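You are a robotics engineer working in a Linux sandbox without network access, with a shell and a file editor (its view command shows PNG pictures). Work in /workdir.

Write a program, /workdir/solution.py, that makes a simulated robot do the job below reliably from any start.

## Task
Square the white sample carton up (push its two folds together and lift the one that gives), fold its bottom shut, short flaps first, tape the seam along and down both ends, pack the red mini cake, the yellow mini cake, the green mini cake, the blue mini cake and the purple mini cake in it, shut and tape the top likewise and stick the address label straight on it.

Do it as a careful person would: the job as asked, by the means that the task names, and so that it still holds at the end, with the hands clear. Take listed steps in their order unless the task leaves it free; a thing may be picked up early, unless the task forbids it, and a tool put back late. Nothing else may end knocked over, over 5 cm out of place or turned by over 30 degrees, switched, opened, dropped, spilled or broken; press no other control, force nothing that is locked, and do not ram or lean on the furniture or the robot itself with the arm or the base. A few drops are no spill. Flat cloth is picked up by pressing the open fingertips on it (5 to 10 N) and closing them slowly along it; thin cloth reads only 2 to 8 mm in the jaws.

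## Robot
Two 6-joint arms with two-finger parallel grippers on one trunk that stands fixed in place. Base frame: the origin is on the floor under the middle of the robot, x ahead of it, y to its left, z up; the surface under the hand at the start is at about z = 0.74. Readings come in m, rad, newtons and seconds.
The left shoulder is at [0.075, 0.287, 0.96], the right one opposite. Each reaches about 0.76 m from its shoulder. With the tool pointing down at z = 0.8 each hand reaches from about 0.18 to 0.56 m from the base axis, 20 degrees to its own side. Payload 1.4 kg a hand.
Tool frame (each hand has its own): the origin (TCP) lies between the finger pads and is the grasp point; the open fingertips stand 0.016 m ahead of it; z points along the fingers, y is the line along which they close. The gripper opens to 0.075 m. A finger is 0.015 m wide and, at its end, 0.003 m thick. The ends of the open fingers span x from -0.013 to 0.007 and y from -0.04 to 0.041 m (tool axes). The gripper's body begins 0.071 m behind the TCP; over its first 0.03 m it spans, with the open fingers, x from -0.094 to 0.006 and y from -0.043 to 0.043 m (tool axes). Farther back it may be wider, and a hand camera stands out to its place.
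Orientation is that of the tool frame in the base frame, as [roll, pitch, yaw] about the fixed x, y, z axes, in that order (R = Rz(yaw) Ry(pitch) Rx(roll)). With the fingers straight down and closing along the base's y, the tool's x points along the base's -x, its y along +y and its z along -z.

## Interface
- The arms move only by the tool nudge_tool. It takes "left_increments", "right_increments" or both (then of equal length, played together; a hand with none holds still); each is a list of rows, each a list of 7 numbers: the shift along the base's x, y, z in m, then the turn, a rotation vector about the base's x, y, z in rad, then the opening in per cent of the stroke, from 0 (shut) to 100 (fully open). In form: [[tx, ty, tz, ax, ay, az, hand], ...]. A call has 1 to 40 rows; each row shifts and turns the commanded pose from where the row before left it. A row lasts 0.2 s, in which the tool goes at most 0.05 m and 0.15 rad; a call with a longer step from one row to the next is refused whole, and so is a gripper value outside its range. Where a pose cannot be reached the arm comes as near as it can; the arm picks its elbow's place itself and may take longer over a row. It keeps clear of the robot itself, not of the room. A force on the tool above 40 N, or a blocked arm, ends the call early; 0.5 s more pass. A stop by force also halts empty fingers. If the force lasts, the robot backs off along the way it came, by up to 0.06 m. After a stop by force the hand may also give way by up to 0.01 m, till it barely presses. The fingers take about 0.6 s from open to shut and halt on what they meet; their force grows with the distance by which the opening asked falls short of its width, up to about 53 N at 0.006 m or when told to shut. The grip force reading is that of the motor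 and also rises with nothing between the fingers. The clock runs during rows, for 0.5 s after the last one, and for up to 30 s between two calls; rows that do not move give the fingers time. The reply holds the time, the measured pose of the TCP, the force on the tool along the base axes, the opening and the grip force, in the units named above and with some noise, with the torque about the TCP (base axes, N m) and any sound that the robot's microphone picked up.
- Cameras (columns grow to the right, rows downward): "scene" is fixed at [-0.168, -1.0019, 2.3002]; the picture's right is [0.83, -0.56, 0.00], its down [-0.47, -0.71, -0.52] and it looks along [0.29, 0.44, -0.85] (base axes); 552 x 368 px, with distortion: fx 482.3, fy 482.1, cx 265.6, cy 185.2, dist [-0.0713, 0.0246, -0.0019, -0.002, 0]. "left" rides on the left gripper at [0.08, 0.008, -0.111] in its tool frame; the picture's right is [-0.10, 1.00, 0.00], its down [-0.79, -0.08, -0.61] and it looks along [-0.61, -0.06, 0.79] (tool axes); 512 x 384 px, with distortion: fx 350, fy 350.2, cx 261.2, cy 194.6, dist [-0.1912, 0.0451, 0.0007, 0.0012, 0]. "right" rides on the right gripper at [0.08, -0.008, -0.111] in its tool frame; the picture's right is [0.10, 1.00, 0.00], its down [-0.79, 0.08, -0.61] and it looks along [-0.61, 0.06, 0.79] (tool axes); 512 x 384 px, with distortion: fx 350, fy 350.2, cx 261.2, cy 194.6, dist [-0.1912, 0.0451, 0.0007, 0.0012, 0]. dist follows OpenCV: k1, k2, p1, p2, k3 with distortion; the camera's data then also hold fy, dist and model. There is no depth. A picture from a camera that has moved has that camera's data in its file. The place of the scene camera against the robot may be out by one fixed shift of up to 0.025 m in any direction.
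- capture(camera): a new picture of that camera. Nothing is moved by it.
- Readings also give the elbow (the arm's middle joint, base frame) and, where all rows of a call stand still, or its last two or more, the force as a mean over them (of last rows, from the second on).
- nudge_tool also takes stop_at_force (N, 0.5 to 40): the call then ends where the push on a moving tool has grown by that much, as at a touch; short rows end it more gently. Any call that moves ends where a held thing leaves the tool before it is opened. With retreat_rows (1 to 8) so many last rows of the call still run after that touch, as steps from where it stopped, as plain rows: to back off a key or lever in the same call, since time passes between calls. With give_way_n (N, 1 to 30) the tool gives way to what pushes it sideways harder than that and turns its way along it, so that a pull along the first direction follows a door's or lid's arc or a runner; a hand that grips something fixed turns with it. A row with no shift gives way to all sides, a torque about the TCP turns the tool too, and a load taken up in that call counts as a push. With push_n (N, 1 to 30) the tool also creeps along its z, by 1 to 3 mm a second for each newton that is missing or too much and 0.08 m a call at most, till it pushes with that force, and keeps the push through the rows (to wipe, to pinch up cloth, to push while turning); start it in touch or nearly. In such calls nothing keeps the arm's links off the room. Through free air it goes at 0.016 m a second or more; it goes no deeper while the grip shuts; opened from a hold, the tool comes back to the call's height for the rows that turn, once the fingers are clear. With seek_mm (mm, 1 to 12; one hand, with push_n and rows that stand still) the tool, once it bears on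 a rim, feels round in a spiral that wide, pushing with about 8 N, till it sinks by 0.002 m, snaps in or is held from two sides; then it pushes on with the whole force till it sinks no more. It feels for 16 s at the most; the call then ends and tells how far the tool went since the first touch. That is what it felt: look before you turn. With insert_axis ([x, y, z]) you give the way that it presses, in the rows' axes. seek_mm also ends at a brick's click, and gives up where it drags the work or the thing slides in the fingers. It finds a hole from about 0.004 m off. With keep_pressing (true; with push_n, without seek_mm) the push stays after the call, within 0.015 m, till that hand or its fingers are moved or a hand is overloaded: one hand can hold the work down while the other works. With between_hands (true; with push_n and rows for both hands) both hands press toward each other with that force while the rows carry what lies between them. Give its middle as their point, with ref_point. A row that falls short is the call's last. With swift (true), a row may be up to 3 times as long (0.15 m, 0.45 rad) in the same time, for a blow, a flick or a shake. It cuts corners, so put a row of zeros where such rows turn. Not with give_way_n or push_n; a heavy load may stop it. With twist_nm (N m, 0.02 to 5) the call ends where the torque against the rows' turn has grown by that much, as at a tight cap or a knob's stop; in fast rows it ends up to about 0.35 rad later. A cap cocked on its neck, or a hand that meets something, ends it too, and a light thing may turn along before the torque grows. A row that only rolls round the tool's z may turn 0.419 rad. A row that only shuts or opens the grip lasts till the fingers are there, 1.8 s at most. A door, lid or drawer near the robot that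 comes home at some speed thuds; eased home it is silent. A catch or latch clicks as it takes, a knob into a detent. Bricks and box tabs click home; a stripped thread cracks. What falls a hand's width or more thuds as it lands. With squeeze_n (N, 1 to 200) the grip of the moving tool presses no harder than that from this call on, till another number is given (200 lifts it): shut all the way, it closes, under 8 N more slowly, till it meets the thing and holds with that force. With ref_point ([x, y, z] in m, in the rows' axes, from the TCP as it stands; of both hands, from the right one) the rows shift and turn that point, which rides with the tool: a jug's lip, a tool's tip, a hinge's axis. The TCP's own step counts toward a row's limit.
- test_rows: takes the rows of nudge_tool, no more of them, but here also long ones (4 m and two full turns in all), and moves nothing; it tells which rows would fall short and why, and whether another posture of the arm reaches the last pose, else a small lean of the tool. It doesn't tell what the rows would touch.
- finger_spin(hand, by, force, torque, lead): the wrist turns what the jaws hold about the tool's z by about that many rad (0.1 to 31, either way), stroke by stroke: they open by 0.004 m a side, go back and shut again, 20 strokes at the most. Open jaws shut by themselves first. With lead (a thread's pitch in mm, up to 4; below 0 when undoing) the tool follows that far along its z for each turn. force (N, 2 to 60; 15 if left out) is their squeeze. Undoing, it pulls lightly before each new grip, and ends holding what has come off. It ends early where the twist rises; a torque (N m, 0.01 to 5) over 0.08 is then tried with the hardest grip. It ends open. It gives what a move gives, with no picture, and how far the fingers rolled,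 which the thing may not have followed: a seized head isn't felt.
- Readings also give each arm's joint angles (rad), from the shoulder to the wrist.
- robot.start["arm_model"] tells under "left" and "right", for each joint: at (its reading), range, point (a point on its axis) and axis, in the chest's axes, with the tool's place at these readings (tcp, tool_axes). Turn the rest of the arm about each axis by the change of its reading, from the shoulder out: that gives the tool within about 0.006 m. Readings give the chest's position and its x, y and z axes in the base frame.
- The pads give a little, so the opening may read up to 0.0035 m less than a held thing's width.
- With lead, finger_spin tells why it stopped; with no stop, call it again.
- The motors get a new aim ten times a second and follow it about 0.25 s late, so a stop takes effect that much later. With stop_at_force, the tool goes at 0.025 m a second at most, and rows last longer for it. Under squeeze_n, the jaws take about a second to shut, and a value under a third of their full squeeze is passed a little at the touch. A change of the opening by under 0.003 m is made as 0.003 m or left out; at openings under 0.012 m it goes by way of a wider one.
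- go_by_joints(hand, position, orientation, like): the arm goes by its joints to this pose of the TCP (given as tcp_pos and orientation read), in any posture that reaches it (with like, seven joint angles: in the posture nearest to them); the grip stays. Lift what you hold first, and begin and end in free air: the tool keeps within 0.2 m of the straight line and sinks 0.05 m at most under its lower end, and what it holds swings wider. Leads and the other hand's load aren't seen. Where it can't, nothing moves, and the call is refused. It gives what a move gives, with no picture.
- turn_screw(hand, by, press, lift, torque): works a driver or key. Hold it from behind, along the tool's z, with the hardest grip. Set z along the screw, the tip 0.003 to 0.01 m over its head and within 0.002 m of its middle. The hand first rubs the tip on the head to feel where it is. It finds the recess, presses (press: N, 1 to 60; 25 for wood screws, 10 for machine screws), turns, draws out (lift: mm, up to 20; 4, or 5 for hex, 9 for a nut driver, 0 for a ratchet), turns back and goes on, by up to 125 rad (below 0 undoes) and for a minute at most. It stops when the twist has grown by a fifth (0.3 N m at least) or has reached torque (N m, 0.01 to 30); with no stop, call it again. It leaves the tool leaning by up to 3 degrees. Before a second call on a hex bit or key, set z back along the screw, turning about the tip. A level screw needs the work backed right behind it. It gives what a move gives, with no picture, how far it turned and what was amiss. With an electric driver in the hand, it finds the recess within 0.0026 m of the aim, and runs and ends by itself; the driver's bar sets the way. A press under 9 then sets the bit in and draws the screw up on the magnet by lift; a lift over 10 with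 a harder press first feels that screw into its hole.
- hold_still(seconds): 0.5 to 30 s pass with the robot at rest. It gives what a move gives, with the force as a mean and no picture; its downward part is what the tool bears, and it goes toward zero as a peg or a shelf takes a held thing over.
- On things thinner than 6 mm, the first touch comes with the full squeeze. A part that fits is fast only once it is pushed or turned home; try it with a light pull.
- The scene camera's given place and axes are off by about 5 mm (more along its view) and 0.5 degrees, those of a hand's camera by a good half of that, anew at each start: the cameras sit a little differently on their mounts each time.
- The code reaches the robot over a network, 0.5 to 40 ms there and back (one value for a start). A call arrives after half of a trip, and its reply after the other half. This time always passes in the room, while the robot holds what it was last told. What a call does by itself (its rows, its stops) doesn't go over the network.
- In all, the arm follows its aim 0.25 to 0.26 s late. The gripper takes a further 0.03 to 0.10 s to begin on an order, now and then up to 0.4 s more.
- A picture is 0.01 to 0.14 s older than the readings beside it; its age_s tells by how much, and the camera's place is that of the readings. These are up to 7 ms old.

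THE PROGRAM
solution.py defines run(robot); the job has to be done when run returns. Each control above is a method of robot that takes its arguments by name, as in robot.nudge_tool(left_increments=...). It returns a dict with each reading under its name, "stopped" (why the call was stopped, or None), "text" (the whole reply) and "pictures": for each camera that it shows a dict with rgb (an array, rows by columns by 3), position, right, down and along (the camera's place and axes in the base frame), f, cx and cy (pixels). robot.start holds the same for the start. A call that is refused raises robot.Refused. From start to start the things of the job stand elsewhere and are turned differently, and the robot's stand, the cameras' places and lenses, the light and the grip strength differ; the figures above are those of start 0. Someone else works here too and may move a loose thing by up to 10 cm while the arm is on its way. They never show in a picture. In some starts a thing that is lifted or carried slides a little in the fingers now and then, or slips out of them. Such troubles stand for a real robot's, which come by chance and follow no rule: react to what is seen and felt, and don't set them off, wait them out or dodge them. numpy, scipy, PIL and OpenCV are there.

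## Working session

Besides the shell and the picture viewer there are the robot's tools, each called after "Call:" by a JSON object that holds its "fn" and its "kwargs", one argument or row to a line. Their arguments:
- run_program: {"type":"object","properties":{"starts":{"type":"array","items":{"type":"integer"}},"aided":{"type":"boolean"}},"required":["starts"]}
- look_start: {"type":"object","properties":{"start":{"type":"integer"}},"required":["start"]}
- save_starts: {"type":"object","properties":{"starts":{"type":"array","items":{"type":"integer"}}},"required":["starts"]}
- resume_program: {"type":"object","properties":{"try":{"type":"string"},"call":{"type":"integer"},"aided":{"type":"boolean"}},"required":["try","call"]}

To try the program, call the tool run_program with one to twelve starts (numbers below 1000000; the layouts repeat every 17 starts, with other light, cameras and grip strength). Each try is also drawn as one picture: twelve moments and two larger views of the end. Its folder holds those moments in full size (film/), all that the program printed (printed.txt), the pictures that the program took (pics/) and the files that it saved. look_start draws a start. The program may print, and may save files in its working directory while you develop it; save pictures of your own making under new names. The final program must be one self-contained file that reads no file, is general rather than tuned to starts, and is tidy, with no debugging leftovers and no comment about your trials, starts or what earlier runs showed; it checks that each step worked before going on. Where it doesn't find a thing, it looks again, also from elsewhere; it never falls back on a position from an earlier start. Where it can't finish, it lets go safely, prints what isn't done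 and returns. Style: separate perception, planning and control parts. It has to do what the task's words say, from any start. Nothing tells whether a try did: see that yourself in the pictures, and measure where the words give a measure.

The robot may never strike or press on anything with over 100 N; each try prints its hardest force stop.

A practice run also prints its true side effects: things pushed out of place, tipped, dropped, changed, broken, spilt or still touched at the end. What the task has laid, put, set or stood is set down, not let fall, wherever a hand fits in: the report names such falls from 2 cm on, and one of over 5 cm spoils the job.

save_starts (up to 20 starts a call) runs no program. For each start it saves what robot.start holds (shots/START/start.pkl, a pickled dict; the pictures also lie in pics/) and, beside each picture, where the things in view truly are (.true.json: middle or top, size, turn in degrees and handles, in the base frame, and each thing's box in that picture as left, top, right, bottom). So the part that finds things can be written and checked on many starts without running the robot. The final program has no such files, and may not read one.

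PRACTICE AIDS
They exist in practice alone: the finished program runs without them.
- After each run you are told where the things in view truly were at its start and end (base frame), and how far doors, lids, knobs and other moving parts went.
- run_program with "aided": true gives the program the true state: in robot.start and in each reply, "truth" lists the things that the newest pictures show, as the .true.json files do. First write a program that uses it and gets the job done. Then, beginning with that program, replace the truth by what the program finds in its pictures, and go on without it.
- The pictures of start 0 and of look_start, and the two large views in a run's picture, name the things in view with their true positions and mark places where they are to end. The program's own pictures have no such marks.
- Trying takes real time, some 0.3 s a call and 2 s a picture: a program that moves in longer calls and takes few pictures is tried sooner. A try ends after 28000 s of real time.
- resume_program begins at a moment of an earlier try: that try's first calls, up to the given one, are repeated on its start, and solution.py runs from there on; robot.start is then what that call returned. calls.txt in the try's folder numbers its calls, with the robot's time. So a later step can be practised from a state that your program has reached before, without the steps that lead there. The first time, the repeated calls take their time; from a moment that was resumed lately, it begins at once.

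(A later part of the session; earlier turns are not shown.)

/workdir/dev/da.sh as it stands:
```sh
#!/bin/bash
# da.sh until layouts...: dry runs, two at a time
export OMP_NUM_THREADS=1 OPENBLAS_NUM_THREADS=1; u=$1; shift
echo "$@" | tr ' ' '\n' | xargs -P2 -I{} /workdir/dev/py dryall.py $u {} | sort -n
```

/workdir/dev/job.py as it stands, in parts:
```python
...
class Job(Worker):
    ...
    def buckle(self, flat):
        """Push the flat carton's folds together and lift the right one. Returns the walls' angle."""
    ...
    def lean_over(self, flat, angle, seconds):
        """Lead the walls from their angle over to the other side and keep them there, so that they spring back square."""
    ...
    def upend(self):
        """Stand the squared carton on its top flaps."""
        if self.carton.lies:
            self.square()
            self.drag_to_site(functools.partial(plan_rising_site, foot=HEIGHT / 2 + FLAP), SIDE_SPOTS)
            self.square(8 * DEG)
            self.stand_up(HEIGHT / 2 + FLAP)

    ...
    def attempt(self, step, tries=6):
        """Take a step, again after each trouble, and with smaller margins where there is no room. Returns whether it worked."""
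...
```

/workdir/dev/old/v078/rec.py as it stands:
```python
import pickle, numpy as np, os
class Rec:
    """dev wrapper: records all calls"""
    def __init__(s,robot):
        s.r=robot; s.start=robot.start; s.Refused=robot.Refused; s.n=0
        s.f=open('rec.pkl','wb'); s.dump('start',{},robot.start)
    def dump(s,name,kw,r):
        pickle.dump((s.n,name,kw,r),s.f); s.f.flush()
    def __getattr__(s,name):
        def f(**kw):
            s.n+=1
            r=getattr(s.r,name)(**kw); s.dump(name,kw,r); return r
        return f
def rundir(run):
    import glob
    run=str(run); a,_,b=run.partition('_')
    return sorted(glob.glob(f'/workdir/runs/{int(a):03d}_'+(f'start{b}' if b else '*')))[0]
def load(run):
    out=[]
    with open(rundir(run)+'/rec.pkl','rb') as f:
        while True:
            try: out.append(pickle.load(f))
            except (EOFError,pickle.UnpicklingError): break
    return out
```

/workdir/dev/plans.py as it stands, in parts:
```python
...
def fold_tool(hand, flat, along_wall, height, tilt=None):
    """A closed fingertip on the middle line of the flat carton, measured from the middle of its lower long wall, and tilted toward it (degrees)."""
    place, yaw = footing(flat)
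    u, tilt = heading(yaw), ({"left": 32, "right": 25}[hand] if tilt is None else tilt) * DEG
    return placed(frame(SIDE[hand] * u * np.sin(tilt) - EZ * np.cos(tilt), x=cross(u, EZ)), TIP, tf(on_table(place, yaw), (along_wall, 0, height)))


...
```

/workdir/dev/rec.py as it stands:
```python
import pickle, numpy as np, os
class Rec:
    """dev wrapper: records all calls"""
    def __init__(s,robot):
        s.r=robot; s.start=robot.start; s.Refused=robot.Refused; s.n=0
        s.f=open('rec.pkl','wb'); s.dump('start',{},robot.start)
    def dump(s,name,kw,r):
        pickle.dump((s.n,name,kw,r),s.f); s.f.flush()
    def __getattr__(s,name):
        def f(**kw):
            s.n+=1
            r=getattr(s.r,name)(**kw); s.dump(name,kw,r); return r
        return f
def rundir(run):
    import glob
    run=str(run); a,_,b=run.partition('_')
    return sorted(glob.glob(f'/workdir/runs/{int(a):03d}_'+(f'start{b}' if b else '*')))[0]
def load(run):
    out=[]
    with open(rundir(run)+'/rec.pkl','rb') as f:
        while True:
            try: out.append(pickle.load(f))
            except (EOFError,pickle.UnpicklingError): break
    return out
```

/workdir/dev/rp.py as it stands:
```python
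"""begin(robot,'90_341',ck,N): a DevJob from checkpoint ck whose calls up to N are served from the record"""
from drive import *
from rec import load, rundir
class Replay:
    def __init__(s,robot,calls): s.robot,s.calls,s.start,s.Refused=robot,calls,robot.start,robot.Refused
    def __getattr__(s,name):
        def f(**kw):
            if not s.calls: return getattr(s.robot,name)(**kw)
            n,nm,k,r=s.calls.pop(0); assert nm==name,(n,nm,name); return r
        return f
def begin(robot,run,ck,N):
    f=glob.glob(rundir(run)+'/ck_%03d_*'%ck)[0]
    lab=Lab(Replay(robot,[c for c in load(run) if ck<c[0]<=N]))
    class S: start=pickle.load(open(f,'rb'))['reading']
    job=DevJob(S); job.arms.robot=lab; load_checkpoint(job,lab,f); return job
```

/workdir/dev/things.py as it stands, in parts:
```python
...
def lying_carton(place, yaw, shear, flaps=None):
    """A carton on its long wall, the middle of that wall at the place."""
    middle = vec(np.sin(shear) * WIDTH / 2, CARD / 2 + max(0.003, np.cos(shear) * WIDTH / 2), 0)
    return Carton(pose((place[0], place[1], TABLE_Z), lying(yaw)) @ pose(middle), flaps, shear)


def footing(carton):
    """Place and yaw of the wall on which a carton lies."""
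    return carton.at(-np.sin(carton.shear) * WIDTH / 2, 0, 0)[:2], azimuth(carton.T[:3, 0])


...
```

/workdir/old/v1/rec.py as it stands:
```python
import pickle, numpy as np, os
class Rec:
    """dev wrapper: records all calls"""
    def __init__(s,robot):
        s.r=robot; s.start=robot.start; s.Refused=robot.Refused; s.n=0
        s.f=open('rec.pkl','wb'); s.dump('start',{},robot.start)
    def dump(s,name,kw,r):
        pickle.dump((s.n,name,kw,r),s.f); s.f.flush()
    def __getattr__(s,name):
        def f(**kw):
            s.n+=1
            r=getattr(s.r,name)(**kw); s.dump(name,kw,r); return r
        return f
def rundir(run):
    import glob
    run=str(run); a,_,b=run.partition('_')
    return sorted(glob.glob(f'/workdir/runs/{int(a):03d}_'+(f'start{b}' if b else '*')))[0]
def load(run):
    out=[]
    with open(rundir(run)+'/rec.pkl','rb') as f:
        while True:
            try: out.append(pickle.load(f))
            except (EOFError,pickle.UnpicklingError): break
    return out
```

```bash
cd /workdir/dev; cat worker.py; cat drive.py
```

```text
from plans import *


# =====================================================================================
# Control: looking at the things and handling the loose ones
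# =====================================================================================
SURVEY = {
    "left": [(-0.4, -0.4, 2.1, 1.3, 1.3, -1.6), (0.8, 0.1, 2.1, 1.1, 2.4, -1.0), (0.6, 0.3, 1.4, 1.2, 1.8, -0.8),
             (0.6, 0.1, 1.6, 1.0, 1.6, 0.4), (0.4, -0.4, 2.3, 0.4, 1.2, 1.7), (0.2, 0.0, 2.2, 0.3, 0.8, 1.4),
             (0.2, 0.4, 1.7, 1.3, 0.8, 1.6), (0.0, 0.0, 1.5, 1.4, 1.57, 0.0)],
    "right": [(0.7, -0.1, 2.2, 0.5, 2.4, -0.9), (0.0, -0.2, 2.2, 0.7, 2.3, -1.8), (-0.8, 0.4, 1.4, 1.3, 1.6, -1.1),
              (-0.8, 0.0, 2.1, 0.9, 0.9, 1.4), (-0.3, 0.0, 1.7, 1.3, 1.8, 1.6), (0.4, 0.2, 1.3, 1.4, 1.5, 1.5),
              (0.2, 0.3, 1.9, 0.8, 0.8, 1.8), (0.0, -0.1, 1.5, 1.3, 1.57, 0.0)]}
SIGHT = {"left": unit(vec(0.25, -0.6, -0.75)), "right": unit(vec(0.4, 0.3, -0.85))}
LOOKOUTS = (("left", 0.4, 0.05), ("right", 0.42, -0.55), ("left", 0.6, 0.2), ("right", 0.3, -0.25), ("left", 0.62, -0.1),
            ("right", 0.65, -0.4), ("left", 0.3, 0.3), ("right", 0.45, -0.1))


def confirm(condition, otherwise):
    if not condition:
        raise Failure(otherwise)


class Worker:
    """Keeps track of where the things are, and takes and puts the loose ones."""

    def __init__(self, robot):
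        self.arms = Mover(robot)
        self.things = self.arms.things
        self.palettes = {}
        self.seen = []      # the evidence of the last look
        self.guesses = []   # states in which the present motion may leave the carton
        self.loads = {}     # for a hand that holds something: its name, the thing where it lay, and the tool's pose in its frame
        self.gun_home = None

    @property
    def carton(self):
        return self.things["carton"]

    # ---- looking -------------------------------------------------------------------
    def survey(self):
        """Look over the whole table, calibrate the arms on it and find the things."""
        arms, views = self.arms, []
        arms.swing({hand: [PARK[hand]] for hand in SIDE})
        for hand in SIDE:
            for posture in SURVEY[hand]:
                arms.jump(hand, vec(*posture))
                arms.rest()
                views.append(arms.look(hand))
            arms.jump(hand, PARK[hand])
        models, misfit = calibrate(views)
        confirm(misfit < 1.5, "the views of the table do not fit together")
        arms.adopt(models)
        self.palettes = {hand: Palette([view for view in views if view.hand == hand]) for hand in SIDE}
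        self.things.update(find_things([Evidence(view, self.palettes[view.hand]) for view in views]))
        for name in SOUGHT:
            self.known(name)

    def look(self, hands, on_wood=None):
        self.arms.rest()
        self.seen = [Evidence(self.arms.look(hand), self.palettes[hand], self.arms.body(OTHER[hand]), on_wood) for hand in hands]
        return self.seen

    def view_from(self, hands, target, distance=0.42, sight=None):
        def viewpoints(hands):
            poses = {}
            for hand in hands:
                poses[hand] = plan_view(self.arms, hand, target, SIGHT[hand] if sight is None else sight, distance, poses.get(OTHER[hand]))
            return poses

        try:
            self.arms.travel(viewpoints(hands), STROKE)
        except Failure:
            for hand in hands:
                self.arms.travel(viewpoints([hand]), STROKE)

    def look_for(self, name, thing):
        """Search the whole table for a thing, from more and more places."""
        evidences, others = [], [other for key, other in self.things.items() if key not in (name, "table")]
        for hand, x, y in LOOKOUTS:
            with contextlib.suppress(Failure):
                self.park(OTHER[hand])
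                self.view_from([hand], vec(x, y, TABLE_Z), 0.5, vec(x - 0.2, 0, -0.7))
                evidences += self.look([hand])
                found = find_anywhere(thing, evidences, self.things["bench"], others)
                if found:
                    self.things[name] = found
                    return found
        raise Failure("the %s is not to be found" % (name + " cake" * (name in COLOURS)))

    def known(self, name):
        return self.things.get(name) or self.look_for(name, SOUGHT[name])

    def note_moved(self):
        """Take note of the loose things that the last look shows in new places. Returns whether there are any."""
        moved_things = find_moved({name: self.things[name] for name in ("gun", *COLOURS) if name in self.things}, self.seen)
        self.things.update(moved_things)
        return bool(moved_things)

    def still_there(self, name, hand, tolerance, **options):
        """Measure a thing anew from where the hand is. One that does not show is no longer known."""
        expected = self.things.pop(name)
        found = find(expected, self.look([hand]), **options)
        confirm(found, "the %s is gone from its place" % (name + " cake" * (name in COLOURS)))
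        self.things[name] = found
        return separation(found, expected) < tolerance

    def see(self, name, hand, distance):
        for _ in range(3):
            self.view_from([hand], self.known(name).middle, distance)
            if self.still_there(name, hand, 0.04):
                break
        return self.things[name]

    def see_carton(self, *guesses, hands=tuple(SIDE)):
        """Measure the carton anew, and note loose things that have moved. The given hands are free to move for a good view."""
        guesses, self.guesses = guesses or self.guesses or [self.carton], []
        for _ in range(3):
            self.things["carton"] = guesses[0]
            with contextlib.suppress(Cramped):
                self.view_from(hands, guesses[0].middle)
            self.look(SIDE, lambda points: np.abs(self.things["bench"].inside(points) - 0.25) < 0.25)
            self.things["carton"] = find_carton(guesses, self.seen)
            if likeness(self.carton, self.seen) < 0.6:
                self.look_for("carton", guesses[0])
            elif norm(self.carton.middle - guesses[0].middle) < 0.05:
                break
            guesses = [self.carton]
        self.note_moved()
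        return self.carton

    # ---- small motions -------------------------------------------------------------
    def park(self, *hands):
        away = [hand for hand in hands if np.abs(self.arms.posture(hand) - PARK[hand]).max() > 0.02]
        self.arms.travel({hand: PARK[hand] for hand in away})

    def move(self, paths, **options):
        stop = self.arms.follow(paths, **options)
        confirm(not stop, "an arm was stopped: %s" % stop)

    def go(self, hand, *path, **options):
        self.move({hand: path}, **options)

    def arrive(self, hand, T, **options):
        self.go(hand, T, **options)
        self.arms.settle({hand: T})

    def pinch(self, paths):
        """Hands come by the first pose of their paths to the second, and take a flap there."""
        arms, poses = self.arms, {hand: path[1] for hand, path in paths.items()}
        arms.travel({hand: path[0] for hand, path in paths.items()}, PINCH_OPENING)
        self.move({hand: [T] for hand, T in poses.items()}, speed=0.08)
        arms.settle(poses, 0.003, 2)
        self.move({hand: [Step(arms.aimed(hand), opening=0)] for hand in poses}, rest=3)
        for hand in poses:
            confirm(0.0012 < arms.width(hand) < 0.009, "the %s hand has missed the flap" % hand)

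    def withdraw(self, hand):
        """Open a hand and draw it back from whatever it touches."""
        arms, here = self.arms, self.arms.where(hand)
        arms.go(hand, here)
        arms.let_go(hand, min(STROKE, max(PINCH_OPENING, arms.width(hand) + 0.01)))
        for T in (raised(drawn_back(here, 0.04), 0.015), raised(drawn_back(here, 0.05), 0.08)):
            if arms.merits(hand, T, without=("carton",), alone=False) > 0:
                arms.go(hand, T)

    def recover(self):
        """After a trouble: stop pressing, put back what the hands still hold, draw them away and look at the carton."""
        arms = self.arms
        arms.follow({hand: [arms.where(hand)] for hand in self.loads or SIDE})
        for hand in list(self.loads):
            if arms.width(hand) < self.loads[hand][1].THICKNESS:
                del self.loads[hand]
            elif self.loads[hand][0] in COLOURS:
                arms.go(hand, raised(arms.where(hand), max(0, TABLE_Z + 0.24 - arms.where(hand)[2, 3])))
        for hand in sorted(SIDE, key=lambda hand: hand not in self.loads):
            with contextlib.suppress(Failure):
                self.put_down(hand) if hand in self.loads else self.withdraw(hand)
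        self.park(*(set(SIDE) - set(self.loads)))
        for hand in list(self.loads):
            self.put_down(hand)
        for hand in SIDE:
            arms.grip(hand, STROKE, 1, squeeze_n=200)
        if "carton" in self.things:
            self.see_carton(self.carton, *self.guesses)

    # ---- loose things --------------------------------------------------------------
    def lift(self, hand, name, grip, height, speed):
        thing = self.things.pop(name)
        self.loads[hand] = name, thing, grip
        self.arms.take(hand, carried(inv(grip), thing.BALLS), thing.MASS, tf(inv(grip), thing.CENTRE))
        self.go(hand, raised(thing.T @ grip, height), speed=speed)

    def put_down(self, hand, T=None):
        """Set what the hand holds on the table, with the tool at T or else where it was taken."""
        arms, (name, thing, grip) = self.arms, self.loads[hand]
        T = thing.T @ grip if T is None else T
        arms.travel({hand: raised(T, 0.05)}, speed=0.14, turn=0.5)
        self.go(hand, raised(T, 0.015), speed=0.08)
        arms.settle({hand: raised(T, 0.015)}, 0.004, 1)
        self.go(hand, Step(raised(arms.aimed(hand), -0.016), -5 * thing.MASS * EZ, tf(inv(grip), thing.CENTRE)), speed=0.04)
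        del self.loads[hand]
        self.things[name] = thing.moved_to(T @ inv(grip))
        arms.let_go(hand, min(STROKE, arms.width(hand) + 0.028))
        self.go(hand, raised(T, 0.06))
        arms.grip(hand, STROKE, 1, squeeze_n=200)

    def pick_cake(self, hand, name, tilt):
        """Take a cake with the given tilt of the tool."""
        arms, grips = self.arms, cake_grips([CAKE_TILTS[tilt]], CAKE_YAWS)
        for _ in range(3):
            cake = self.things[name]
            swing = np.abs(arms.model[hand].rough_joints(cake.T @ grips) - arms.posture(hand)).max(1)
            grip = best(grips, cake_merits(arms, hand, name, cake.T)[tilt], "take the %s cake" % name, 0.15, -0.005 * swing)
            arms.travel({hand: raised(cake.T @ grip, 0.06)}, CAKE_OPENING)
            if self.still_there(name, hand, 0.015) and not self.note_moved():
                break
        T = self.things[name].T @ grip
        self.go(hand, raised(T, 0.04), raised(T, 0.002), speed=0.08)
        arms.settle({hand: T}, tries=1)
        confirm(arms.where(hand)[2, 3] < T[2, 3] + 0.01, "something is in the way beside the %s cake" % name)
        arms.settle({hand: T}, tries=2)
        arms.grip(hand, 0, 8, squeeze_n=3)
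        confirm(0.044 < arms.width(hand) < 0.06, "the %s cake is not in the hand" % name)
        self.lift(hand, name, grip, 0.07, 0.1)

    def move_cake(self, name, zone, tilts=None):
        hand, tilt, there = plan_cake_move(self.arms, name, zone, tilts)
        self.park(OTHER[hand])
        self.pick_cake(hand, name, tilt)
        self.put_down(hand, there)

    def check_seat(self, before, after, grip):
        confirm(grip is not TAPING_GRIP or (before != after).sum() <= 0.3 * before.sum(), "the tape gun has slid in the fingers")

    def take_gun(self, grip):
        def handle():
            return handle_outline(arms.where("right") @ inv(grip), *self.look(["right"]))

        arms = self.arms
        for _ in range(3):
            gun = self.see("gun", "right", 0.36)
            require(gun_merits(arms, gun, grip[None])[0], "take the tape gun")
            arms.travel({"right": raised(gun.T @ grip, 0.07)}, STROKE)
            if stays(gun, self.look(["right"])):
                break
        self.go("right", Step(raised(gun.T @ grip, 0.05), opening=0.05), gun.T @ grip, speed=0.08)
        arms.settle({"right": gun.T @ grip})
        arms.grip("right", 0, 5)
        confirm(0.017 < arms.width("right") < 0.031, "the tape gun is not in the hand")
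        self.gun_home, before = self.gun_home or gun, handle()
        self.lift("right", "gun", grip, 0.05, 0.05)
        self.check_seat(before, handle(), grip)

    def move_gun(self, places, liking, taping=False):
        grip, place = plan_gun_move(self.arms, self.things["gun"], places, liking, taping)
        self.take_gun(grip)
        self.put_down("right", place.T @ grip)

    def stage_gun(self):
        """Lay the gun so that the hand can take it for taping."""
        gun = self.known("gun")
        if gun_merits(self.arms, gun, TAPING_GRIP[None])[0] < 0.03:
            places = gun_places((22, 28, 34, 40))
            self.move_gun(places, [-separation(place, self.gun_home or gun) for place in places], True)

    def return_gun(self):
        home = self.gun_home
        if home and separation(self.known("gun"), home) > 0.02:
            nearer = unit((arm_base("right") - home.middle) * vec(1, 1, 0))
            self.move_gun([home.moved_to(shifted(home.T, shift * nearer)) for shift in (0, 0.012, 0.024)], (0, -1, -2))
            confirm(separation(self.see("gun", "right", 0.36), home) < 0.05, "the tape gun is not back in its place")

    def clear(self, zone):
        """Move the cakes and the gun away from the zone's points, and fetch cakes that the carton would hem in."""
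        arms = self.arms
        for name in COLOURS:
            if self.known(name) and (clearance(arms, zone, [name]) < 0.012 or hemmed_in(arms, name)):
                self.move_cake(name, zone)
        gun = self.known("gun")
        if clearance(arms, zone, ["gun"]) < 0.012:
            places = [place for place in gun_places((0, 12, 24, 30, 36)) if min(block.distance(zone).min() for block in place.blocks()) > 0.02]
            self.move_gun(places, [0.2 * (gun_merits(arms, place, TAPING_GRIP[None])[0] > 0.06) - separation(place, gun) for place in places])
"""dev driver: truth-backed finders, checkpoints, dry world"""
import glob, time, copy
import job as J
from job import *
from lab import Lab, log, pickle, os, sys, traceback
from lab2 import true_carton
np.set_printoptions(precision=3,suppress=True,linewidth=200)
import worker as W
def relabel(c,guess):
    best=None
    for s in ((1,1,1),(1,-1,-1),(-1,1,-1),(-1,-1,1)):
        T=c.T@pose(R=np.diag(s).astype(float)); score=np.trace(T[:3,:3].T@guess.T[:3,:3])
        if best is None or score>best[0]: best=(score,Carton(T,{(e*s[2],a,d*s[a]):v for (e,a,d),v in c.flaps.items()},c.shear*s[2]))
    return best[1]
def truth_carton(truth):
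    """frame with z toward the top end"""
    loc={'left':-EX,'right':EX,'front':EY,'back':-EY}
    shear=(90-truth.get('right wall',truth.get('left wall'))['now'])*DEG; best=None
    for sh in (shear,-shear):
        c=Carton(np.eye(4),None,sh); P=[];Q=[]
        for k,t in truth.items():
            w=k.split()
            if k=='carton': P.append(c.hinge(1,1,1)[:3,3]*vec(1,1,0)); Q.append(t['centre'])
            elif w[-1]=='flap':
                key=(1 if w[1]=='top' else -1,int(w[0] in('front','back')),int(loc[w[0]].sum())); P.append(c.hinge(*key)[:3,3]); Q.append(t['pivot']); c.flaps[key]=t['now']*DEG
            elif w[-1]=='wall': P.append(c.hinge(1,int(w[0]=='back'),int(loc[w[0]].sum()))[:3,3]*vec(1,1,0)); Q.append(t['centre'])
        P,Q=np.array(P),np.array(Q); R,e=Rotation.align_vectors(Q-Q.mean(0),P-P.mean(0)); R=R.as_matrix(); c.T=pose(Q.mean(0)-R@P.mean(0),R)
        if best is None or e<best[0]: best=(e,c)
    return best[1],best[0]
def show(c):
    f=lambda e:' '.join('%d'%round(c.flaps[(e,)+k[1:]]/DEG) for k in (LEFT_FLAP,RIGHT_FLAP,NEAR_FLAP,FAR_FLAP))
    return 'at %s yaw %.1f z%s shear %.1f LRNF %s / %s'%(c.T[:3,3],azimuth(c.T[:3,0])/DEG,c.T[:3,2].round(2),c.shear/DEG,f(1),f(-1))
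def err(t,x): return 'NONE' if x is None else '%.0f %.0f %.1f'%(*(x.middle-t.middle)[:2]*1000,difference(t.T,x.T)[5]/DEG*bool(x.TURN))
def cerr(t,c): return err(t,c)+' z%.0f sh%.1f fl '%((c.T-t.T)[2,3]*1000,(c.shear-t.shear)/DEG)+' '.join('%.0f'%((c.flaps[k]-t.flaps[k])/DEG) for k in SHORT_FLAPS+LONG_FLAPS)
NAMES=['survey','upend','bottom','turn',*COLOURS,'top','label']
def true_thing(lab,name,near):
    if name=='gun': t=lab.truth['red tape gun']; return Gun.lying_at(t['centre'],t['yaw']*DEG)
    if name=='feeder': t=lab.truth['address label']; return Feeder(pose(t['centre'],rz((t['yaw']+90)*DEG)))
    if name in COLOURS: return Cake(on_table(min(lab.cakes if lab.n>60 else lab.all_cakes.values(),key=lambda t:norm(t['centre']-near.middle))['centre']),name)
    fresh={k:t for k,t in lab.truth.items() if t['n']>lab.n-2 or lab.n<60}
    c,e=truth_carton({**{k:t for k,t in lab.truth.items() if 'wall' in k and not any('wall' in f for f in fresh)},**fresh})
    for k,t in lab.truth.items():
        w=k.split()
        if w[-1]=='flap': c.flaps[(1 if w[1]=='top' else -1,int(w[0] in('front','back')),1 if w[0] in('right','front') else -1)]=t['now']*DEG
    return relabel(c,near)
class Stop(Exception): pass
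class DevJob(Job):
    stage=0; troubles=0; limit=99
    def true(s,name,near):
        try: return true_thing(s.arms.robot,name,near)
        except Exception: return None
    def keep(s,kind,**k):
        a=s.arms; pickle.dump(dict(kind=kind,views=k.pop('views',None) or [e.view for e in s.seen],n=a.robot.n,arms=[a.spheres(h,a.where(h)) for h in SIDE],things=dict(s.things),**k),open('see_%03d_%s.pkl'%(a.robot.n,kind),'wb'))
    def survey(s):
        def cal(views):
            m=calibrate(views); s.views=views; log('MISFIT %.2f'%m[1]); return m
        W.calibrate=cal; super().survey(); true={k:s.true(k,s.things[k]) for k in SOUGHT}
        s.keep('things',views=s.__dict__.pop('views'),true={**s.things,**true})
        log('FOUND',*['%s %s [%s]'%(k,s.things[k].middle[:2].round(2),true[k] and err(true[k],s.things[k])) for k in SOUGHT])
    def see_carton(s,*g,**k):
        guesses=g or s.guesses or [s.carton]; before=dict(s.things); c=super().see_carton(*g,**k); t=s.true('carton',c)
        log('SEE',s.arms.robot.n,sys._getframe(1).f_code.co_name,show(c),'off',err(guesses[0],c),'like %.2f'%likeness(c,s.seen),'ERR',t and cerr(t,c))
        for n in ('gun',*COLOURS):
            if s.things.get(n) is not before.get(n): log('MOVED',n,err(before[n],s.things[n]))
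        s.keep('carton',expected=guesses[0],guesses=guesses,true=t or c)
        if not k: checkpoint(s)
        return c
    def still_there(s,name,hand,*a,**k):
        e=s.things[name]
        try: return super().still_there(name,hand,*a,**k)
        finally:
            x=s.things.get(name); t=s.true(name,x or e); log('THING',s.arms.robot.n,name,'off',err(e,x),'like %.2f'%likeness(x or e,s.seen),'ERR',t and err(t,x)); s.keep(name if name not in COLOURS else 'cake',expected=e,true=t or x)
    def sight_gun(s):
        g=None
        try: g=super().sight_gun(); return g
        finally:
            G=Gun(s.arms.where('right')@inv(TAPING_GRIP)); c=s.carton; t=s.true('carton',c); tg=dict(s.arms.robot.truth.get('red tape gun',{})); s.keep('sight',expected=G,true=t,gun=tg)
            from gtrue import true_gun
            N=g is not None and GunNose(s.arms.where('right')@inv(g))
            log('SIGHT',s.arms.robot.n,N and (inv(G.T)@N.T)[:3,3]*1000,N and 'like %.2f'%likeness(N,s.seen,.3),'true',tg and t and (inv(G.T)@c.T@inv(t.T)@true_gun(G.T,tg))[:3,3]*1000,'gap %.3f'%np.ptp(c.gap))
    def hold_long_flaps(s):
        try: super().hold_long_flaps()
        finally: log('HOLD %.1f'%(1000*(s.arms.where('left')-s.arms.aimed('left'))[2,3]))
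    def tape(s,grip):
        a=s.arms; old=a.track; out=[]
        def tr(legs,*x,**k):
            old(legs,*x,**k); st=legs[0]['right'][0]
            if norm(st.wrench[:3])>3: out.append('%d'%(1000*(tf(a.where('right'),st.at)-tf(st.T,st.at))@unit(st.wrench[:3])))
        a.track=tr
        try: super().tape(grip)
        finally: a.__dict__.pop('track',0); log('BEYOND',*out)
    def look_inside(s,*a):
        ev=super().look_inside(*a); c=s.carton; s.keep('inside',expected=c,true=c)
        log('INSIDE',s.arms.robot.n,a,'fit %.2f'%edge_fit(c,ev)); return ev
    def lift(s,hand,name,*a):
        if name=='gun': log('STAYS %.2f'%likeness(s.things[name],s.seen,.05)); s.keep('near',expected=s.things[name],true=s.things[name])
        log('LIFT',s.arms.robot.n,hand,name,'width %.4f'%s.arms.width(hand)); super().lift(hand,name,*a)
    def check_seat(s,a,b,g):
        log('SEAT',s.arms.robot.n,g is TAPING_GRIP,a.sum(),b.sum(),'%.2f'%((a!=b).sum()/max(1,a.sum()))); super().check_seat(a,b,g)
    def is_taped(s):
        if not s.carton.shut: return False
        a=taped_share(s.carton,s.seen,-.115,.115),taped_depth(s.carton,s.seen,-1); r=super().is_taped()
        log('TAPE %.2f %.3f'%a,'%.3f'%taped_depth(s.carton,s.seen,1),r); s.keep('tape',expected=s.carton,true=s.carton); return r
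    def recover(s):
        log('RECOVER',s.arms.robot.n)
        try: super().recover()
        except Exception: log(traceback.format_exc()); raise
    def attempt(s,step,tries=6):
        def f():
            try: step()
            except (Failure,s.arms.robot.Refused) as e:
                log('TROUBLE',s.arms.robot.n,e,'<',*[x.name+':%d'%x.lineno for x in traceback.extract_tb(e.__traceback__)[1:]]); s.arms.robot.capture(camera='scene'); s.troubles+=1
                if s.troubles>s.limit: raise Stop
                raise
        return super().attempt(f,tries)
def checkpoint(job):
    a=job.arms; lab=a.robot; d={k:v for k,v in a.__dict__.items() if k not in('robot','reading','track')}
    for f in glob.glob('ck_%03d_*'%lab.n): os.remove(f)
    pickle.dump(dict(arms=d,job={k:v for k,v in job.__dict__.items() if k not in('arms','things','seen','troubles','limit')},n=lab.n,truth=lab.truth,cakes=lab.cakes,all_cakes=lab.all_cakes,
        reading={k:v for k,v in a.reading.items() if k!='pictures'}),open('ck_%03d_%s.pkl'%(lab.n,(NAMES+['end'])[job.stage]),'wb'))
def load_checkpoint(job,lab,f):
    d=pickle.load(open(f,'rb')); job.arms.__dict__.update(d["arms"]); job.arms.reading=d['reading']; job.things=job.arms.things; job.__dict__.update(d['job'])
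    lab.n,lab.truth,lab.cakes,lab.all_cakes=d['n'],d['truth'],d['cakes'],d['all_cakes']
def run(robot,ck=None,until=None,limit=5):
    lab=Lab(robot); t0=time.time()
    if ck:
        class S: start=pickle.load(open(ck,'rb'))['reading']
        job=DevJob(S); job.arms.robot=lab; load_checkpoint(job,lab,ck); job.look(SIDE)
    else: job=DevJob(lab)
    job.limit=limit; steps=job.steps(); last=NAMES.index(until)+1 if until else len(steps)
    try:
        while job.stage<last and job.attempt(steps[job.stage][1]):
            log('DONE',lab.n,NAMES[job.stage],'t=%.0f real=%.0f cpu=%.0f'%(job.arms.reading['time'],time.time()-t0,time.process_time())); job.stage+=1; checkpoint(job)
        if job.stage==len(steps): job.attempt(job.return_gun,3); job.park(*SIDE)
        print('reached',(NAMES+['end'])[job.stage])
    except Exception as e:
        isinstance(e,Stop) or log(traceback.format_exc()); print('FAILED',lab.n,NAMES[min(job.stage,10)],repr(e))
```

```bash
cd /workdir/dev; grep -n "def fold_tool" -A75 plans.py | head -150; ls /workdir/runs/093_start341 | head -40
```

```text
54:def fold_tool(hand, flat, along_wall, height, tilt=None):
55-    """A closed fingertip on the middle line of the flat carton, measured from the middle of its lower long wall, and tilted toward it (degrees)."""
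56-    place, yaw = footing(flat)
57-    u, tilt = heading(yaw), ({"left": 32, "right": 25}[hand] if tilt is None else tilt) * DEG
58-    return placed(frame(SIDE[hand] * u * np.sin(tilt) - EZ * np.cos(tilt), x=cross(u, EZ)), TIP, tf(on_table(place, yaw), (along_wall, 0, height)))
59-
60-
61-def fold_stop(flat):
62-    """The left hand on the table beside the carton's left fold."""
63-    return fold_tool("left", flat, -0.124, 0)
64-
65-
66-def on_arc(flat, angle, opening=0.0):
67-    """The right hand on the carton's right fold when the short walls stand at this angle (degrees).
68-    Shut fingers turn with the walls to stay in the fold's groove; open ones stand astride the fold."""
69-    out, up = np.cos(angle * DEG), np.sin(angle * DEG)
70-    if opening:
71-        behind = opening * (0.45 + 0.42 / np.tan(max(angle, 65) * DEG))
72-        return fold_tool("right", flat, END + WIDTH * out - behind, CARD + WIDTH * up - 0.21 * opening)
73-    return fold_tool("right", flat, LENGTH / 2 + 0.169 * out, 0.002 + 0.169 * up, np.interp(angle, (65, 90, 110, 135), (25, 12, 0, -6)))
74-
75-
76-def squaring_poses(flat):
77-    return {"left": np.array([fold_tool("left", flat, *spot) for spot in ((-0.132, 0.05), (-0.115, 0.004), (-0.16, 0.04), (-0.24, 0.12))]),
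78-            "right": np.array([fold_tool("right", flat, 0.32, height) for height in (0.007, 0.05)] + [on_arc(flat, angle) for angle in (20, 60, 100, 112, 134)])}
79-
80-
81-def squaring_sweep(flat):
82-    return np.concatenate([lying_carton(*footing(flat), shear * DEG).points(19) for shear in (88, 0, -16, -32, -48)])
83-
84-
85-def standing_site(arms, yaw):
86-    """The pose on the table at which the standing carton is best worked on."""
87-    sites = [on_table((x, y), yaw) for x in np.arange(0.42, 0.475, 0.01) for y in np.arange(-0.26, -0.155, 0.01)]
88-    outline, merits = Carton(pose(TOP * EZ)).points(), []
89-    for site in sites:
90-        points = tf(site, outline)
91-        merits.append(10 * min(clearance(arms, points, STANDING), arms.things["bench"].inside(points).min() + 0.06))
92-    return best(sites, merits, "stand the carton", 0.25, [-norm(site[:2, 3] - (0.445, -0.222)) for site in sites])
93-
94-
95-def plan_squaring_site(arms, flat, enough):
96-    """The flat carton at the nearest place where it can be squared and, if possible, stood up; where it lies, if that has merit enough."""
97-    stand, movable = standing_site(arms, STANDING_YAW), [name for name in arms.things if name not in (*STANDING, "table")]
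98-    sites = [lying_carton((x, y), yaw * DEG, FLAT) for x in np.arange(0.34, 0.5, 0.02) for y in np.arange(-0.25, -0.14, 0.02) for yaw in (-100, -90, -80)]
99-    tests = (lambda site: 10 * min(clearance(arms, squaring_sweep(site), STANDING) - 0.006, arms.things["bench"].inside(np.r_[footing(site)[0], 0]) - 0.08),
100-             lambda site: min(arms.merits(hand, poses, 0, ("table",)).min() for hand, poses in squaring_poses(site).items()),
101-             lambda site: 0.06 + 0.6 * plan_stand_up(arms, site.sheared(0), stand, HEIGHT / 2 + FLAP)[2])
102-    with arms.supposing(dict.fromkeys(movable)):
103-        return first_fit(flat, sites, tests, "square the carton", enough, 0.13)
104-
105-
106-def squaring_zone(arms, flat, there):
107-    """Points that the carton and the hands pass as it is brought to its site, squared and stood up."""
108-    way = [flat.moved_to(between(flat.T, there.T, part)).points() for part in (0.33, 0.66) if there is not flat]
109-    hands = [arms.spheres(hand, poses, 0) for hand, poses in squaring_poses(there).items()]
110-    hands = [(centres - radii[:, None] * EZ).reshape(-1, 3) for centres, radii in hands]
111-    stands = [Carton(raised(standing_site(arms, yaw), TOP)).points() for yaw in (STANDING_YAW, TAPING_YAW)]
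112-    return np.concatenate([squaring_sweep(there)] + way + hands + stands)
113-
114-
115-def plan_stand_up(arms, carton, site, foot):
116-    """The right hand's path as it holds the upper flap and rolls the lying carton onto its far end, which is `foot`
117-    from the middle. Returns the pose that meets the flap, the path, its merit and the carton at the end."""
118-    corner, apex = vec(0, -(WIDTH + CARD) / 2, -foot), np.arctan2(foot + 0.05, 0.175)
119-    first, yaw, last = azimuth(carton.T[:3, 0]), azimuth(site[:3, 0]), tf(site, (0, corner[1], 0))
120-    start = tf(pose((*carton.T[:2, 3], TABLE_Z - corner[1]), lying(first)), corner)
121-    tips = np.r_[np.linspace(0, apex, 5), np.linspace(apex, PI / 2, 5)[1:]]
122-    cartons = [carton.moved_to(placed(lying(first + (yaw - first) * part) @ rx(-tip), corner, start + (last - start) * part))
123-               for tip, part in zip(tips, np.minimum(1, tips / apex))]
124-    slopes = np.arange(0, 125, 5) * DEG
125-    grips = np.array([pose((0, side, 0.065), frame(vec(0, flip * np.sin(slant * DEG), -np.cos(slant * DEG)), y=flip * EX))
126-                      for side in (-0.04, 0, 0.04) for slant in (-36, -25, -12, 0, 10, 21) for flip in (1, -1)])
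127-    merits = np.full((len(tips), len(grips), len(slopes)), -1.0)
128-    for row, c, tip in zip(merits, cartons, tips):
129-        lead = np.interp(tip, [0, apex, PI / 2], [0, 18 * DEG, -25 * DEG])
calls.txt
ck_114_upend.pkl
ck_141_upend.pkl
ck_216_upend.pkl
film
film.png
log.txt
pics
printed.txt
rec.pkl
see_114_carton.pkl
see_118_cake.pkl
see_141_carton.pkl
see_145_cake.pkl
see_160_cake.pkl
see_163_cake.pkl
see_179_cake.pkl
see_216_carton.pkl
solution.py
```

```bash
cd /workdir/dev; export OMP_NUM_THREADS=1 OPENBLAS_NUM_THREADS=1
sed -i 's/< T\[2, 3\] + 0.01, "something is in the way/< T[2, 3] + 0.012, "something is in the way/' worker.py
cat > xr.py <<'E'
from rp import *
import plans as P
def run(robot,run='90_341',ck=81,N=92):
    job=begin(robot,run,ck,N); flat=job.carton; job.limit=3
    def step():
        J.on_arc=P.on_arc
        if job.retry: return job.upend()
        J.on_arc=lambda flat,a,o=0: fold_tool("right", flat, LENGTH / 2 + 0.169 * np.cos(a * DEG), 0.002 + 0.169 * np.sin(a * DEG))
        job.guesses=[lying_carton(*footing(flat),s) for s in (0,45*DEG,FLAT)]
        job.lean_over(flat,job.buckle(flat),6)
    try: print(job.attempt(step))
    except Stop: print('stop')
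E
time ./da.sh - 3 0; cat /workdir/runs/093_start341/log.txt | cut -c1-220; tail -5 /workdir/runs/093_start341/calls.txt
```

```text
0 gun [ 0.4  -0.65] 4 carton [ 0.36 -0.23] -110 1001s upend: square the carton 0.04; square the carton 0.04 | bottom: slide the carton 0.08 | yellow: pack the yellow cake 0.09 | blue: take the blue cake 0.10 | top: tape the seam 0.09
3 gun [ 0.46 -0.62] 13 carton [ 0.37 -0.21] -87 986s bottom: slide the carton 0.08; take the tape gun 0.04 | yellow: pack the yellow cake 0.09 | top: take the tape gun 0.04
TROUBLE 95 the fingertip has slipped off the fold < step:10 lean_over:132 on_fold:71 confirm:21
RECOVER 96
SEE 114 recover at [ 0.454 -0.113  0.792] yaw -93.9 z[-1.    0.07  0.  ] shear 54.3 LRNF 4 -2 0 2 / 0 0 0 0 off 9 122 0.4 like 1.00 ERR 3 1 -0.2 z0 sh-1.1 fl 4 -2 0 2
THING 118 yellow off 2 0 0.0 like 0.92 ERR 3 1 0.0
TEXT 123 stopped in row 1 (left hand): the force on the tool passed its limit at 40 N (the readings are from after the stop); the commanded pose is now the measured one
TROUBLE 123 the yellow cake is not in the hand < step:7 upend:187 square:147 clear:271 move_cake:222 pick_cake:216 confirm:21
RECOVER 124
SEE 141 recover at [ 0.456 -0.121  0.791] yaw -94.7 z[-1.    0.08  0.  ] shear 55.7 LRNF 0 0 -2 2 / 0 0 0 0 off 2 -8 -0.8 like 0.99 ERR 4 3 0.3 z1 sh-1.5 fl 0 0 -2 2
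THING 145 yellow off 11 -9 0.0 like 0.94 ERR 4 3 0.0
LIFT 150 left yellow width 0.0542
THING 160 green off 18 29 0.0 like 0.87 ERR 2 -1 0.0
THING 163 green off 1 2 0.0 like 0.93 ERR 3 1 0.0
LIFT 168 left green width 0.0540
THING 179 purple off 0 1 0.0 like 0.94 ERR 3 -0 0.0
LIFT 182 left purple width 0.0530
TROUBLE 196 the fingertip has slipped off the fold < step:7 upend:187 square:152 meet_fold:123 lead_fold:81 on_fold:71 confirm:21
RECOVER 197
SEE 216 recover at [ 0.449 -0.171  0.789] yaw -92.7 z[-1.    0.05  0.  ] shear 57.0 LRNF 0 0 0 2 / 0 0 0 0 off -7 -50 1.9 like 1.00 ERR 3 3 0.3 z0 sh-1.5 fl 0 0 0 2
TROUBLE 221 the fingertip has slipped off the fold < step:7 upend:187 square:152 meet_fold:123 lead_fold:81 on_fold:71 confirm:21
218 331.2 s nudge_tool
219 331.9 s nudge_tool
220 332.7 s nudge_tool
221 334.6 s nudge_tool
222 334.6 s capture
real	0m38.418s
user	1m12.046s
sys	0m0.606s
```

Call:
{"fn": "resume_program", "kwargs": {
  "try": "090_start341",
  "call": 92,
  "aided": true
}}

```text
start 341: the program ran to its end; ended at 389 s after 152 calls; force stops 1, the hardest at 40 N; side effects: none; picture: runs/094_start341/film.png
truly, at the start (base frame, m): white sample carton middle [0.523, -0.15, 0.742], turned -87.0 degrees; mini cake middle [0.572, 0.283, 0.76], turned 4.0 degrees; white sample carton inside top [0.479, -0.153, 0.828], turned -87.0 degrees; mini cake middle [0.436, 0.159, 0.76], turned -23.0 degrees; mini cake middle [0.446, 0.062, 0.76], turned -95.0 degrees; mini cake middle [0.595, 0.198, 0.76], turned -27.0 degrees; mini cake middle [0.588, 0.034, 0.76], turned -5.0 degrees; address label middle [0.712, 0.004, 0.815], turned -69.0 degrees; white sample carton left bottom flap middle [0.431, -0.12, 0.749], turned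 to 0.0 degrees (shut 90.0, open 0.0); white sample carton front bottom flap middle [0.429, -0.156, 0.742], turned to 0.0 degrees (shut 90.0, open 0.0); white sample carton left wall middle [0.521, -0.115, 0.749], turned to 2.0 degrees (shut 90.0, open 0.0); white sample carton back bottom flap middle [0.439, -0.325, 0.752], turned to 0.0 degrees (shut 90.0, open 0.0); white sample carton right bottom flap middle [0.445, -0.36, 0.745], turned to -0.0 degrees (shut 90.0, open 0.0); white sample carton back wall middle [0.532, -0.32, 0.752], turned to 178.0 degrees (shut 90.0, open 0.0); white sample carton left top flap middle [0.611, -0.11, 0.749], turned to 0.0 degrees (shut 90.0, open 0.0); white sample carton front top flap middle [0.617, -0.145, 0.742], turned to 0.0 degrees (shut 90.0, open 0.0)
truly, at the end (base frame, m): white sample carton middle [0.326, -0.222, 0.876], turned -71.0 degrees; mini cake middle [0.572, 0.283, 0.76], turned 4.0 degrees; white sample carton inside top [0.408, -0.193, 0.921], turned -71.0 degrees; mini cake middle [0.442, 0.202, 0.76], turned 179.0 degrees; mini cake middle [0.518, 0.223, 0.76], turned -57.0 degrees; mini cake middle [0.595, 0.198, 0.76], turned -27.0 degrees; mini cake middle [0.392, 0.277, 0.76], turned 114.0 degrees; address label middle [0.712, 0.004, 0.815], turned -69.0 degrees; white sample carton left bottom flap middle [0.373, -0.097, 0.966], turned to 0.0 degrees (shut 90.0, open 0.0); white sample carton front bottom flap middle [0.326, -0.222, 0.97], turned to 0.1 degrees (shut 90.0, open 0.0); white sample carton left wall middle [0.373, -0.097, 0.876], turned to 77.2 degrees (shut 90.0, open 0.0); white sample carton right bottom flap middle [0.452, -0.328, 0.966], turned to -1.3 degrees (shut 90.0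, open 0.0); white sample carton back bottom flap middle [0.493, -0.204, 0.97], turned to 7.1 degrees (shut 90.0, open 0.0); white sample carton right wall middle [0.452, -0.327, 0.876], turned to 77.2 degrees (shut 90.0, open 0.0); white sample carton left top flap middle [0.373, -0.097, 0.787], turned to 0.0 degrees (shut 90.0, open 0.0); white sample carton back wall middle [0.498, -0.202, 0.876], turned to 102.8 degrees (shut 90.0, open 0.0)
truly, parts that move: white sample carton left bottom flap turns from 90 (shut) to 0 (open) degrees: 0 at the start, 0 to 0 on the way, 0 at the end; white sample carton front bottom flap turns from 90 (shut) to 0 (open) degrees: 0 at the start, 0 to 0.1 on the way, 0.1 at the end; white sample carton left wall turns from 90 (shut) to 0 (open) degrees: 2 at the start, 2 to 135 on the way, 77.2 at the end; white sample carton back bottom flap turns from 90 (shut) to 0 (open) degrees: 0 at the start, -16 to 22.5 on the way, 7.1 at the end; white sample carton right bottom flap turns from 90 (shut) to 0 (open) degrees: -0 at the start, -2.7 to -0 on the way, -1.3 at the end; white sample carton back wall turns from 90 (shut) to 0 (open) degrees: 178 at the start, 45 to 178 on the way, 102.8 at the end; white sample carton left top flap turns from 90 (shut) to 0 (open) degrees: 0 at the start, 0 to 0 on the way, 0 at the end; white sample carton front top flap turns from 90 (shut) to 0 (open) degrees: 0 at the start, 0 to 0 on the way, 0 at the end
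Trouble: the fingertip has slipped off the fold.
Trouble: something is in the way beside the yellow cake.
Trouble: the yellow cake is not in the hand.
True
```

```bash
cd /workdir/dev; cat /workdir/runs/094_start341/log.txt | cut -c1-220; cat ltab.py; cat tr.sh
```

```text
TROUBLE 95 the fingertip has slipped off the fold < step:10 lean_over:137 on_fold:72 confirm:21
RECOVER 96
SEE 114 recover at [ 0.456 -0.105  0.791] yaw -93.9 z[-1.    0.07  0.  ] shear 55.7 LRNF 0 0 0 2 / 0 0 0 0 off 11 130 0.4 like 1.00 ERR 4 -1 -0.1 z-1 sh-0.0 fl 0 0 0 2
THING 118 yellow off 2 7 0.0 like 0.93 ERR 3 1 0.0
TROUBLE 120 something is in the way beside the yellow cake < step:7 upend:187 square:150 clear:279 move_cake:230 pick_cake:221 confirm:21
RECOVER 121
SEE 136 recover at [ 0.454 -0.102  0.792] yaw -93.5 z[-1.    0.06  0.  ] shear 54.3 LRNF 0 0 2 2 / 0 0 0 0 off -2 3 0.4 like 1.00 ERR 2 2 0.3 z1 sh-1.4 fl 0 0 2 2
THING 140 yellow off 0 1 0.0 like 0.94 ERR 3 2 0.0
TEXT 145 stopped in row 3 (left hand): the force on the tool passed its limit at 40 N (the readings are from after the stop); the commanded pose is now the measured one
TROUBLE 145 the yellow cake is not in the hand < step:7 upend:187 square:150 clear:279 move_cake:230 pick_cake:224 confirm:21
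RECOVER 146
SEE 163 recover at [ 0.454 -0.105  0.791] yaw -93.5 z[-1.    0.06  0.  ] shear 55.7 LRNF 0 2 0 0 / 0 0 0 0 off -0 -3 -0.0 like 1.00 ERR 2 2 -0.3 z-0 sh-0.8 fl 0 2 -0 0
THING 167 yellow off 5 -1 0.0 like 0.91 ERR 3 2 0.0
LIFT 172 left yellow width 0.0526
THING 183 green off 11 45 0.0 like 0.92 ERR 2 -1 0.0
THING 186 green off 1 1 0.0 like 0.94 ERR 3 0 0.0
LIFT 191 left green width 0.0530
THING 202 purple off 0 8 0.0 like 0.92 ERR 3 -2 0.0
LIFT 207 left purple width 0.0535
SEE 231 lean_over at [ 0.458 -0.04   0.828] yaw -93.1 z[-1.    0.05  0.  ] shear -1.3 LRNF 0 0 0 0 / 0 0 0 0 off -1 -6 0.4 like 0.97 ERR 3 1 0.3 z-0 sh-0.1 fl 0 0 0 0
SEE 244 stand_up at [ 0.413 -0.214  0.877] yaw -71.1 z[ 0. -0.  1.] shear 12.0 LRNF -4 0 0 10 / 0 0 0 0 off -37 6 -1.1 like 0.93 ERR 1 -2 -0.2 z0 sh-0.8 fl -4 1 -0 3
"""ltab.py RUN_S...: lean-over: right tip rel. to the upper right fold (u,z mm), wall angle, slide"""
from drive import *
from rec import rundir
def calls(run):
    with open(rundir(run)+'/rec.pkl','rb') as f:
        while True:
            try: yield pickle.load(f)
            except Exception: return
for run in sys.argv[1:]:
    try:
        cks=sorted(glob.glob(rundir(run)+'/ck_[0-9]*.pkl') or glob.glob('/workdir/runs/*_start%s/ck_051*.pkl'%run.split('_')[1])); M=pickle.load(open(cks[0],'rb'))['arms']['model']
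    except Exception as e: print(run,'skip'); continue
    tr={}; out=[]; F0=None
    for n,name,kw,r in calls(run):
        tr.update({t['name'].replace('white sample ','').replace('carton ',''):t for t in r.get('truth',[])})
        if name not in('nudge_tool','hold_still') or 'carton' not in tr: continue
        c=tr['carton']; F=inv(on_table(c['centre'],c['yaw']*DEG)); ang=tr.get('left wall',tr.get('right wall',{'now':2}))['now']
        if ang<20 and not out: continue
        T=F@M['right'].true_pose(np.delete(r['right_joint angles'],2)); p=tf(T,TIP)-vec(LENGTH/2+WIDTH*np.cos(ang*DEG),0,CARD/2+WIDTH*np.sin(ang*DEG))
        if F0 is None: F0=F; head='%s %d (%.2f %.2f %d)'%(run,n,*c['centre'][:2],c['yaw'])
        if p[2]>.03: break
        s=tf(F0,c['centre'])[0]*1000
        out.append('%3.0f:%3.0f,%3.0f%s'%(ang,p[0]*1000,p[2]*1000,'[%d]'%s if abs(s)>2 else ''))
        if len(out)>9: break
    if out: print(head,' '.join(out))
#!/bin/bash
# tr.sh RUN_S A B [l|r|b]: compact trace
case ${4:-b} in r) H='s/l\*?\[[^]]*\] w[0-9]+ //';; l) H='s/r\*?\[[^]]*\] w[0-9]+ //';; *) H='';; esac
/workdir/dev/py trace.py $1 $2 $3 | sed -E "$H; s/ z\[[^]]*\]//; s/ \/ [-0-9 ]*x\^/ ^/; s/LRNF //; s/yaw //; s/shear /s/; s/0\.([0-9]{2,3})/.\1/g; s/ \^-?0//; s/ 0 0 0 0//; s/ w0//g"
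```

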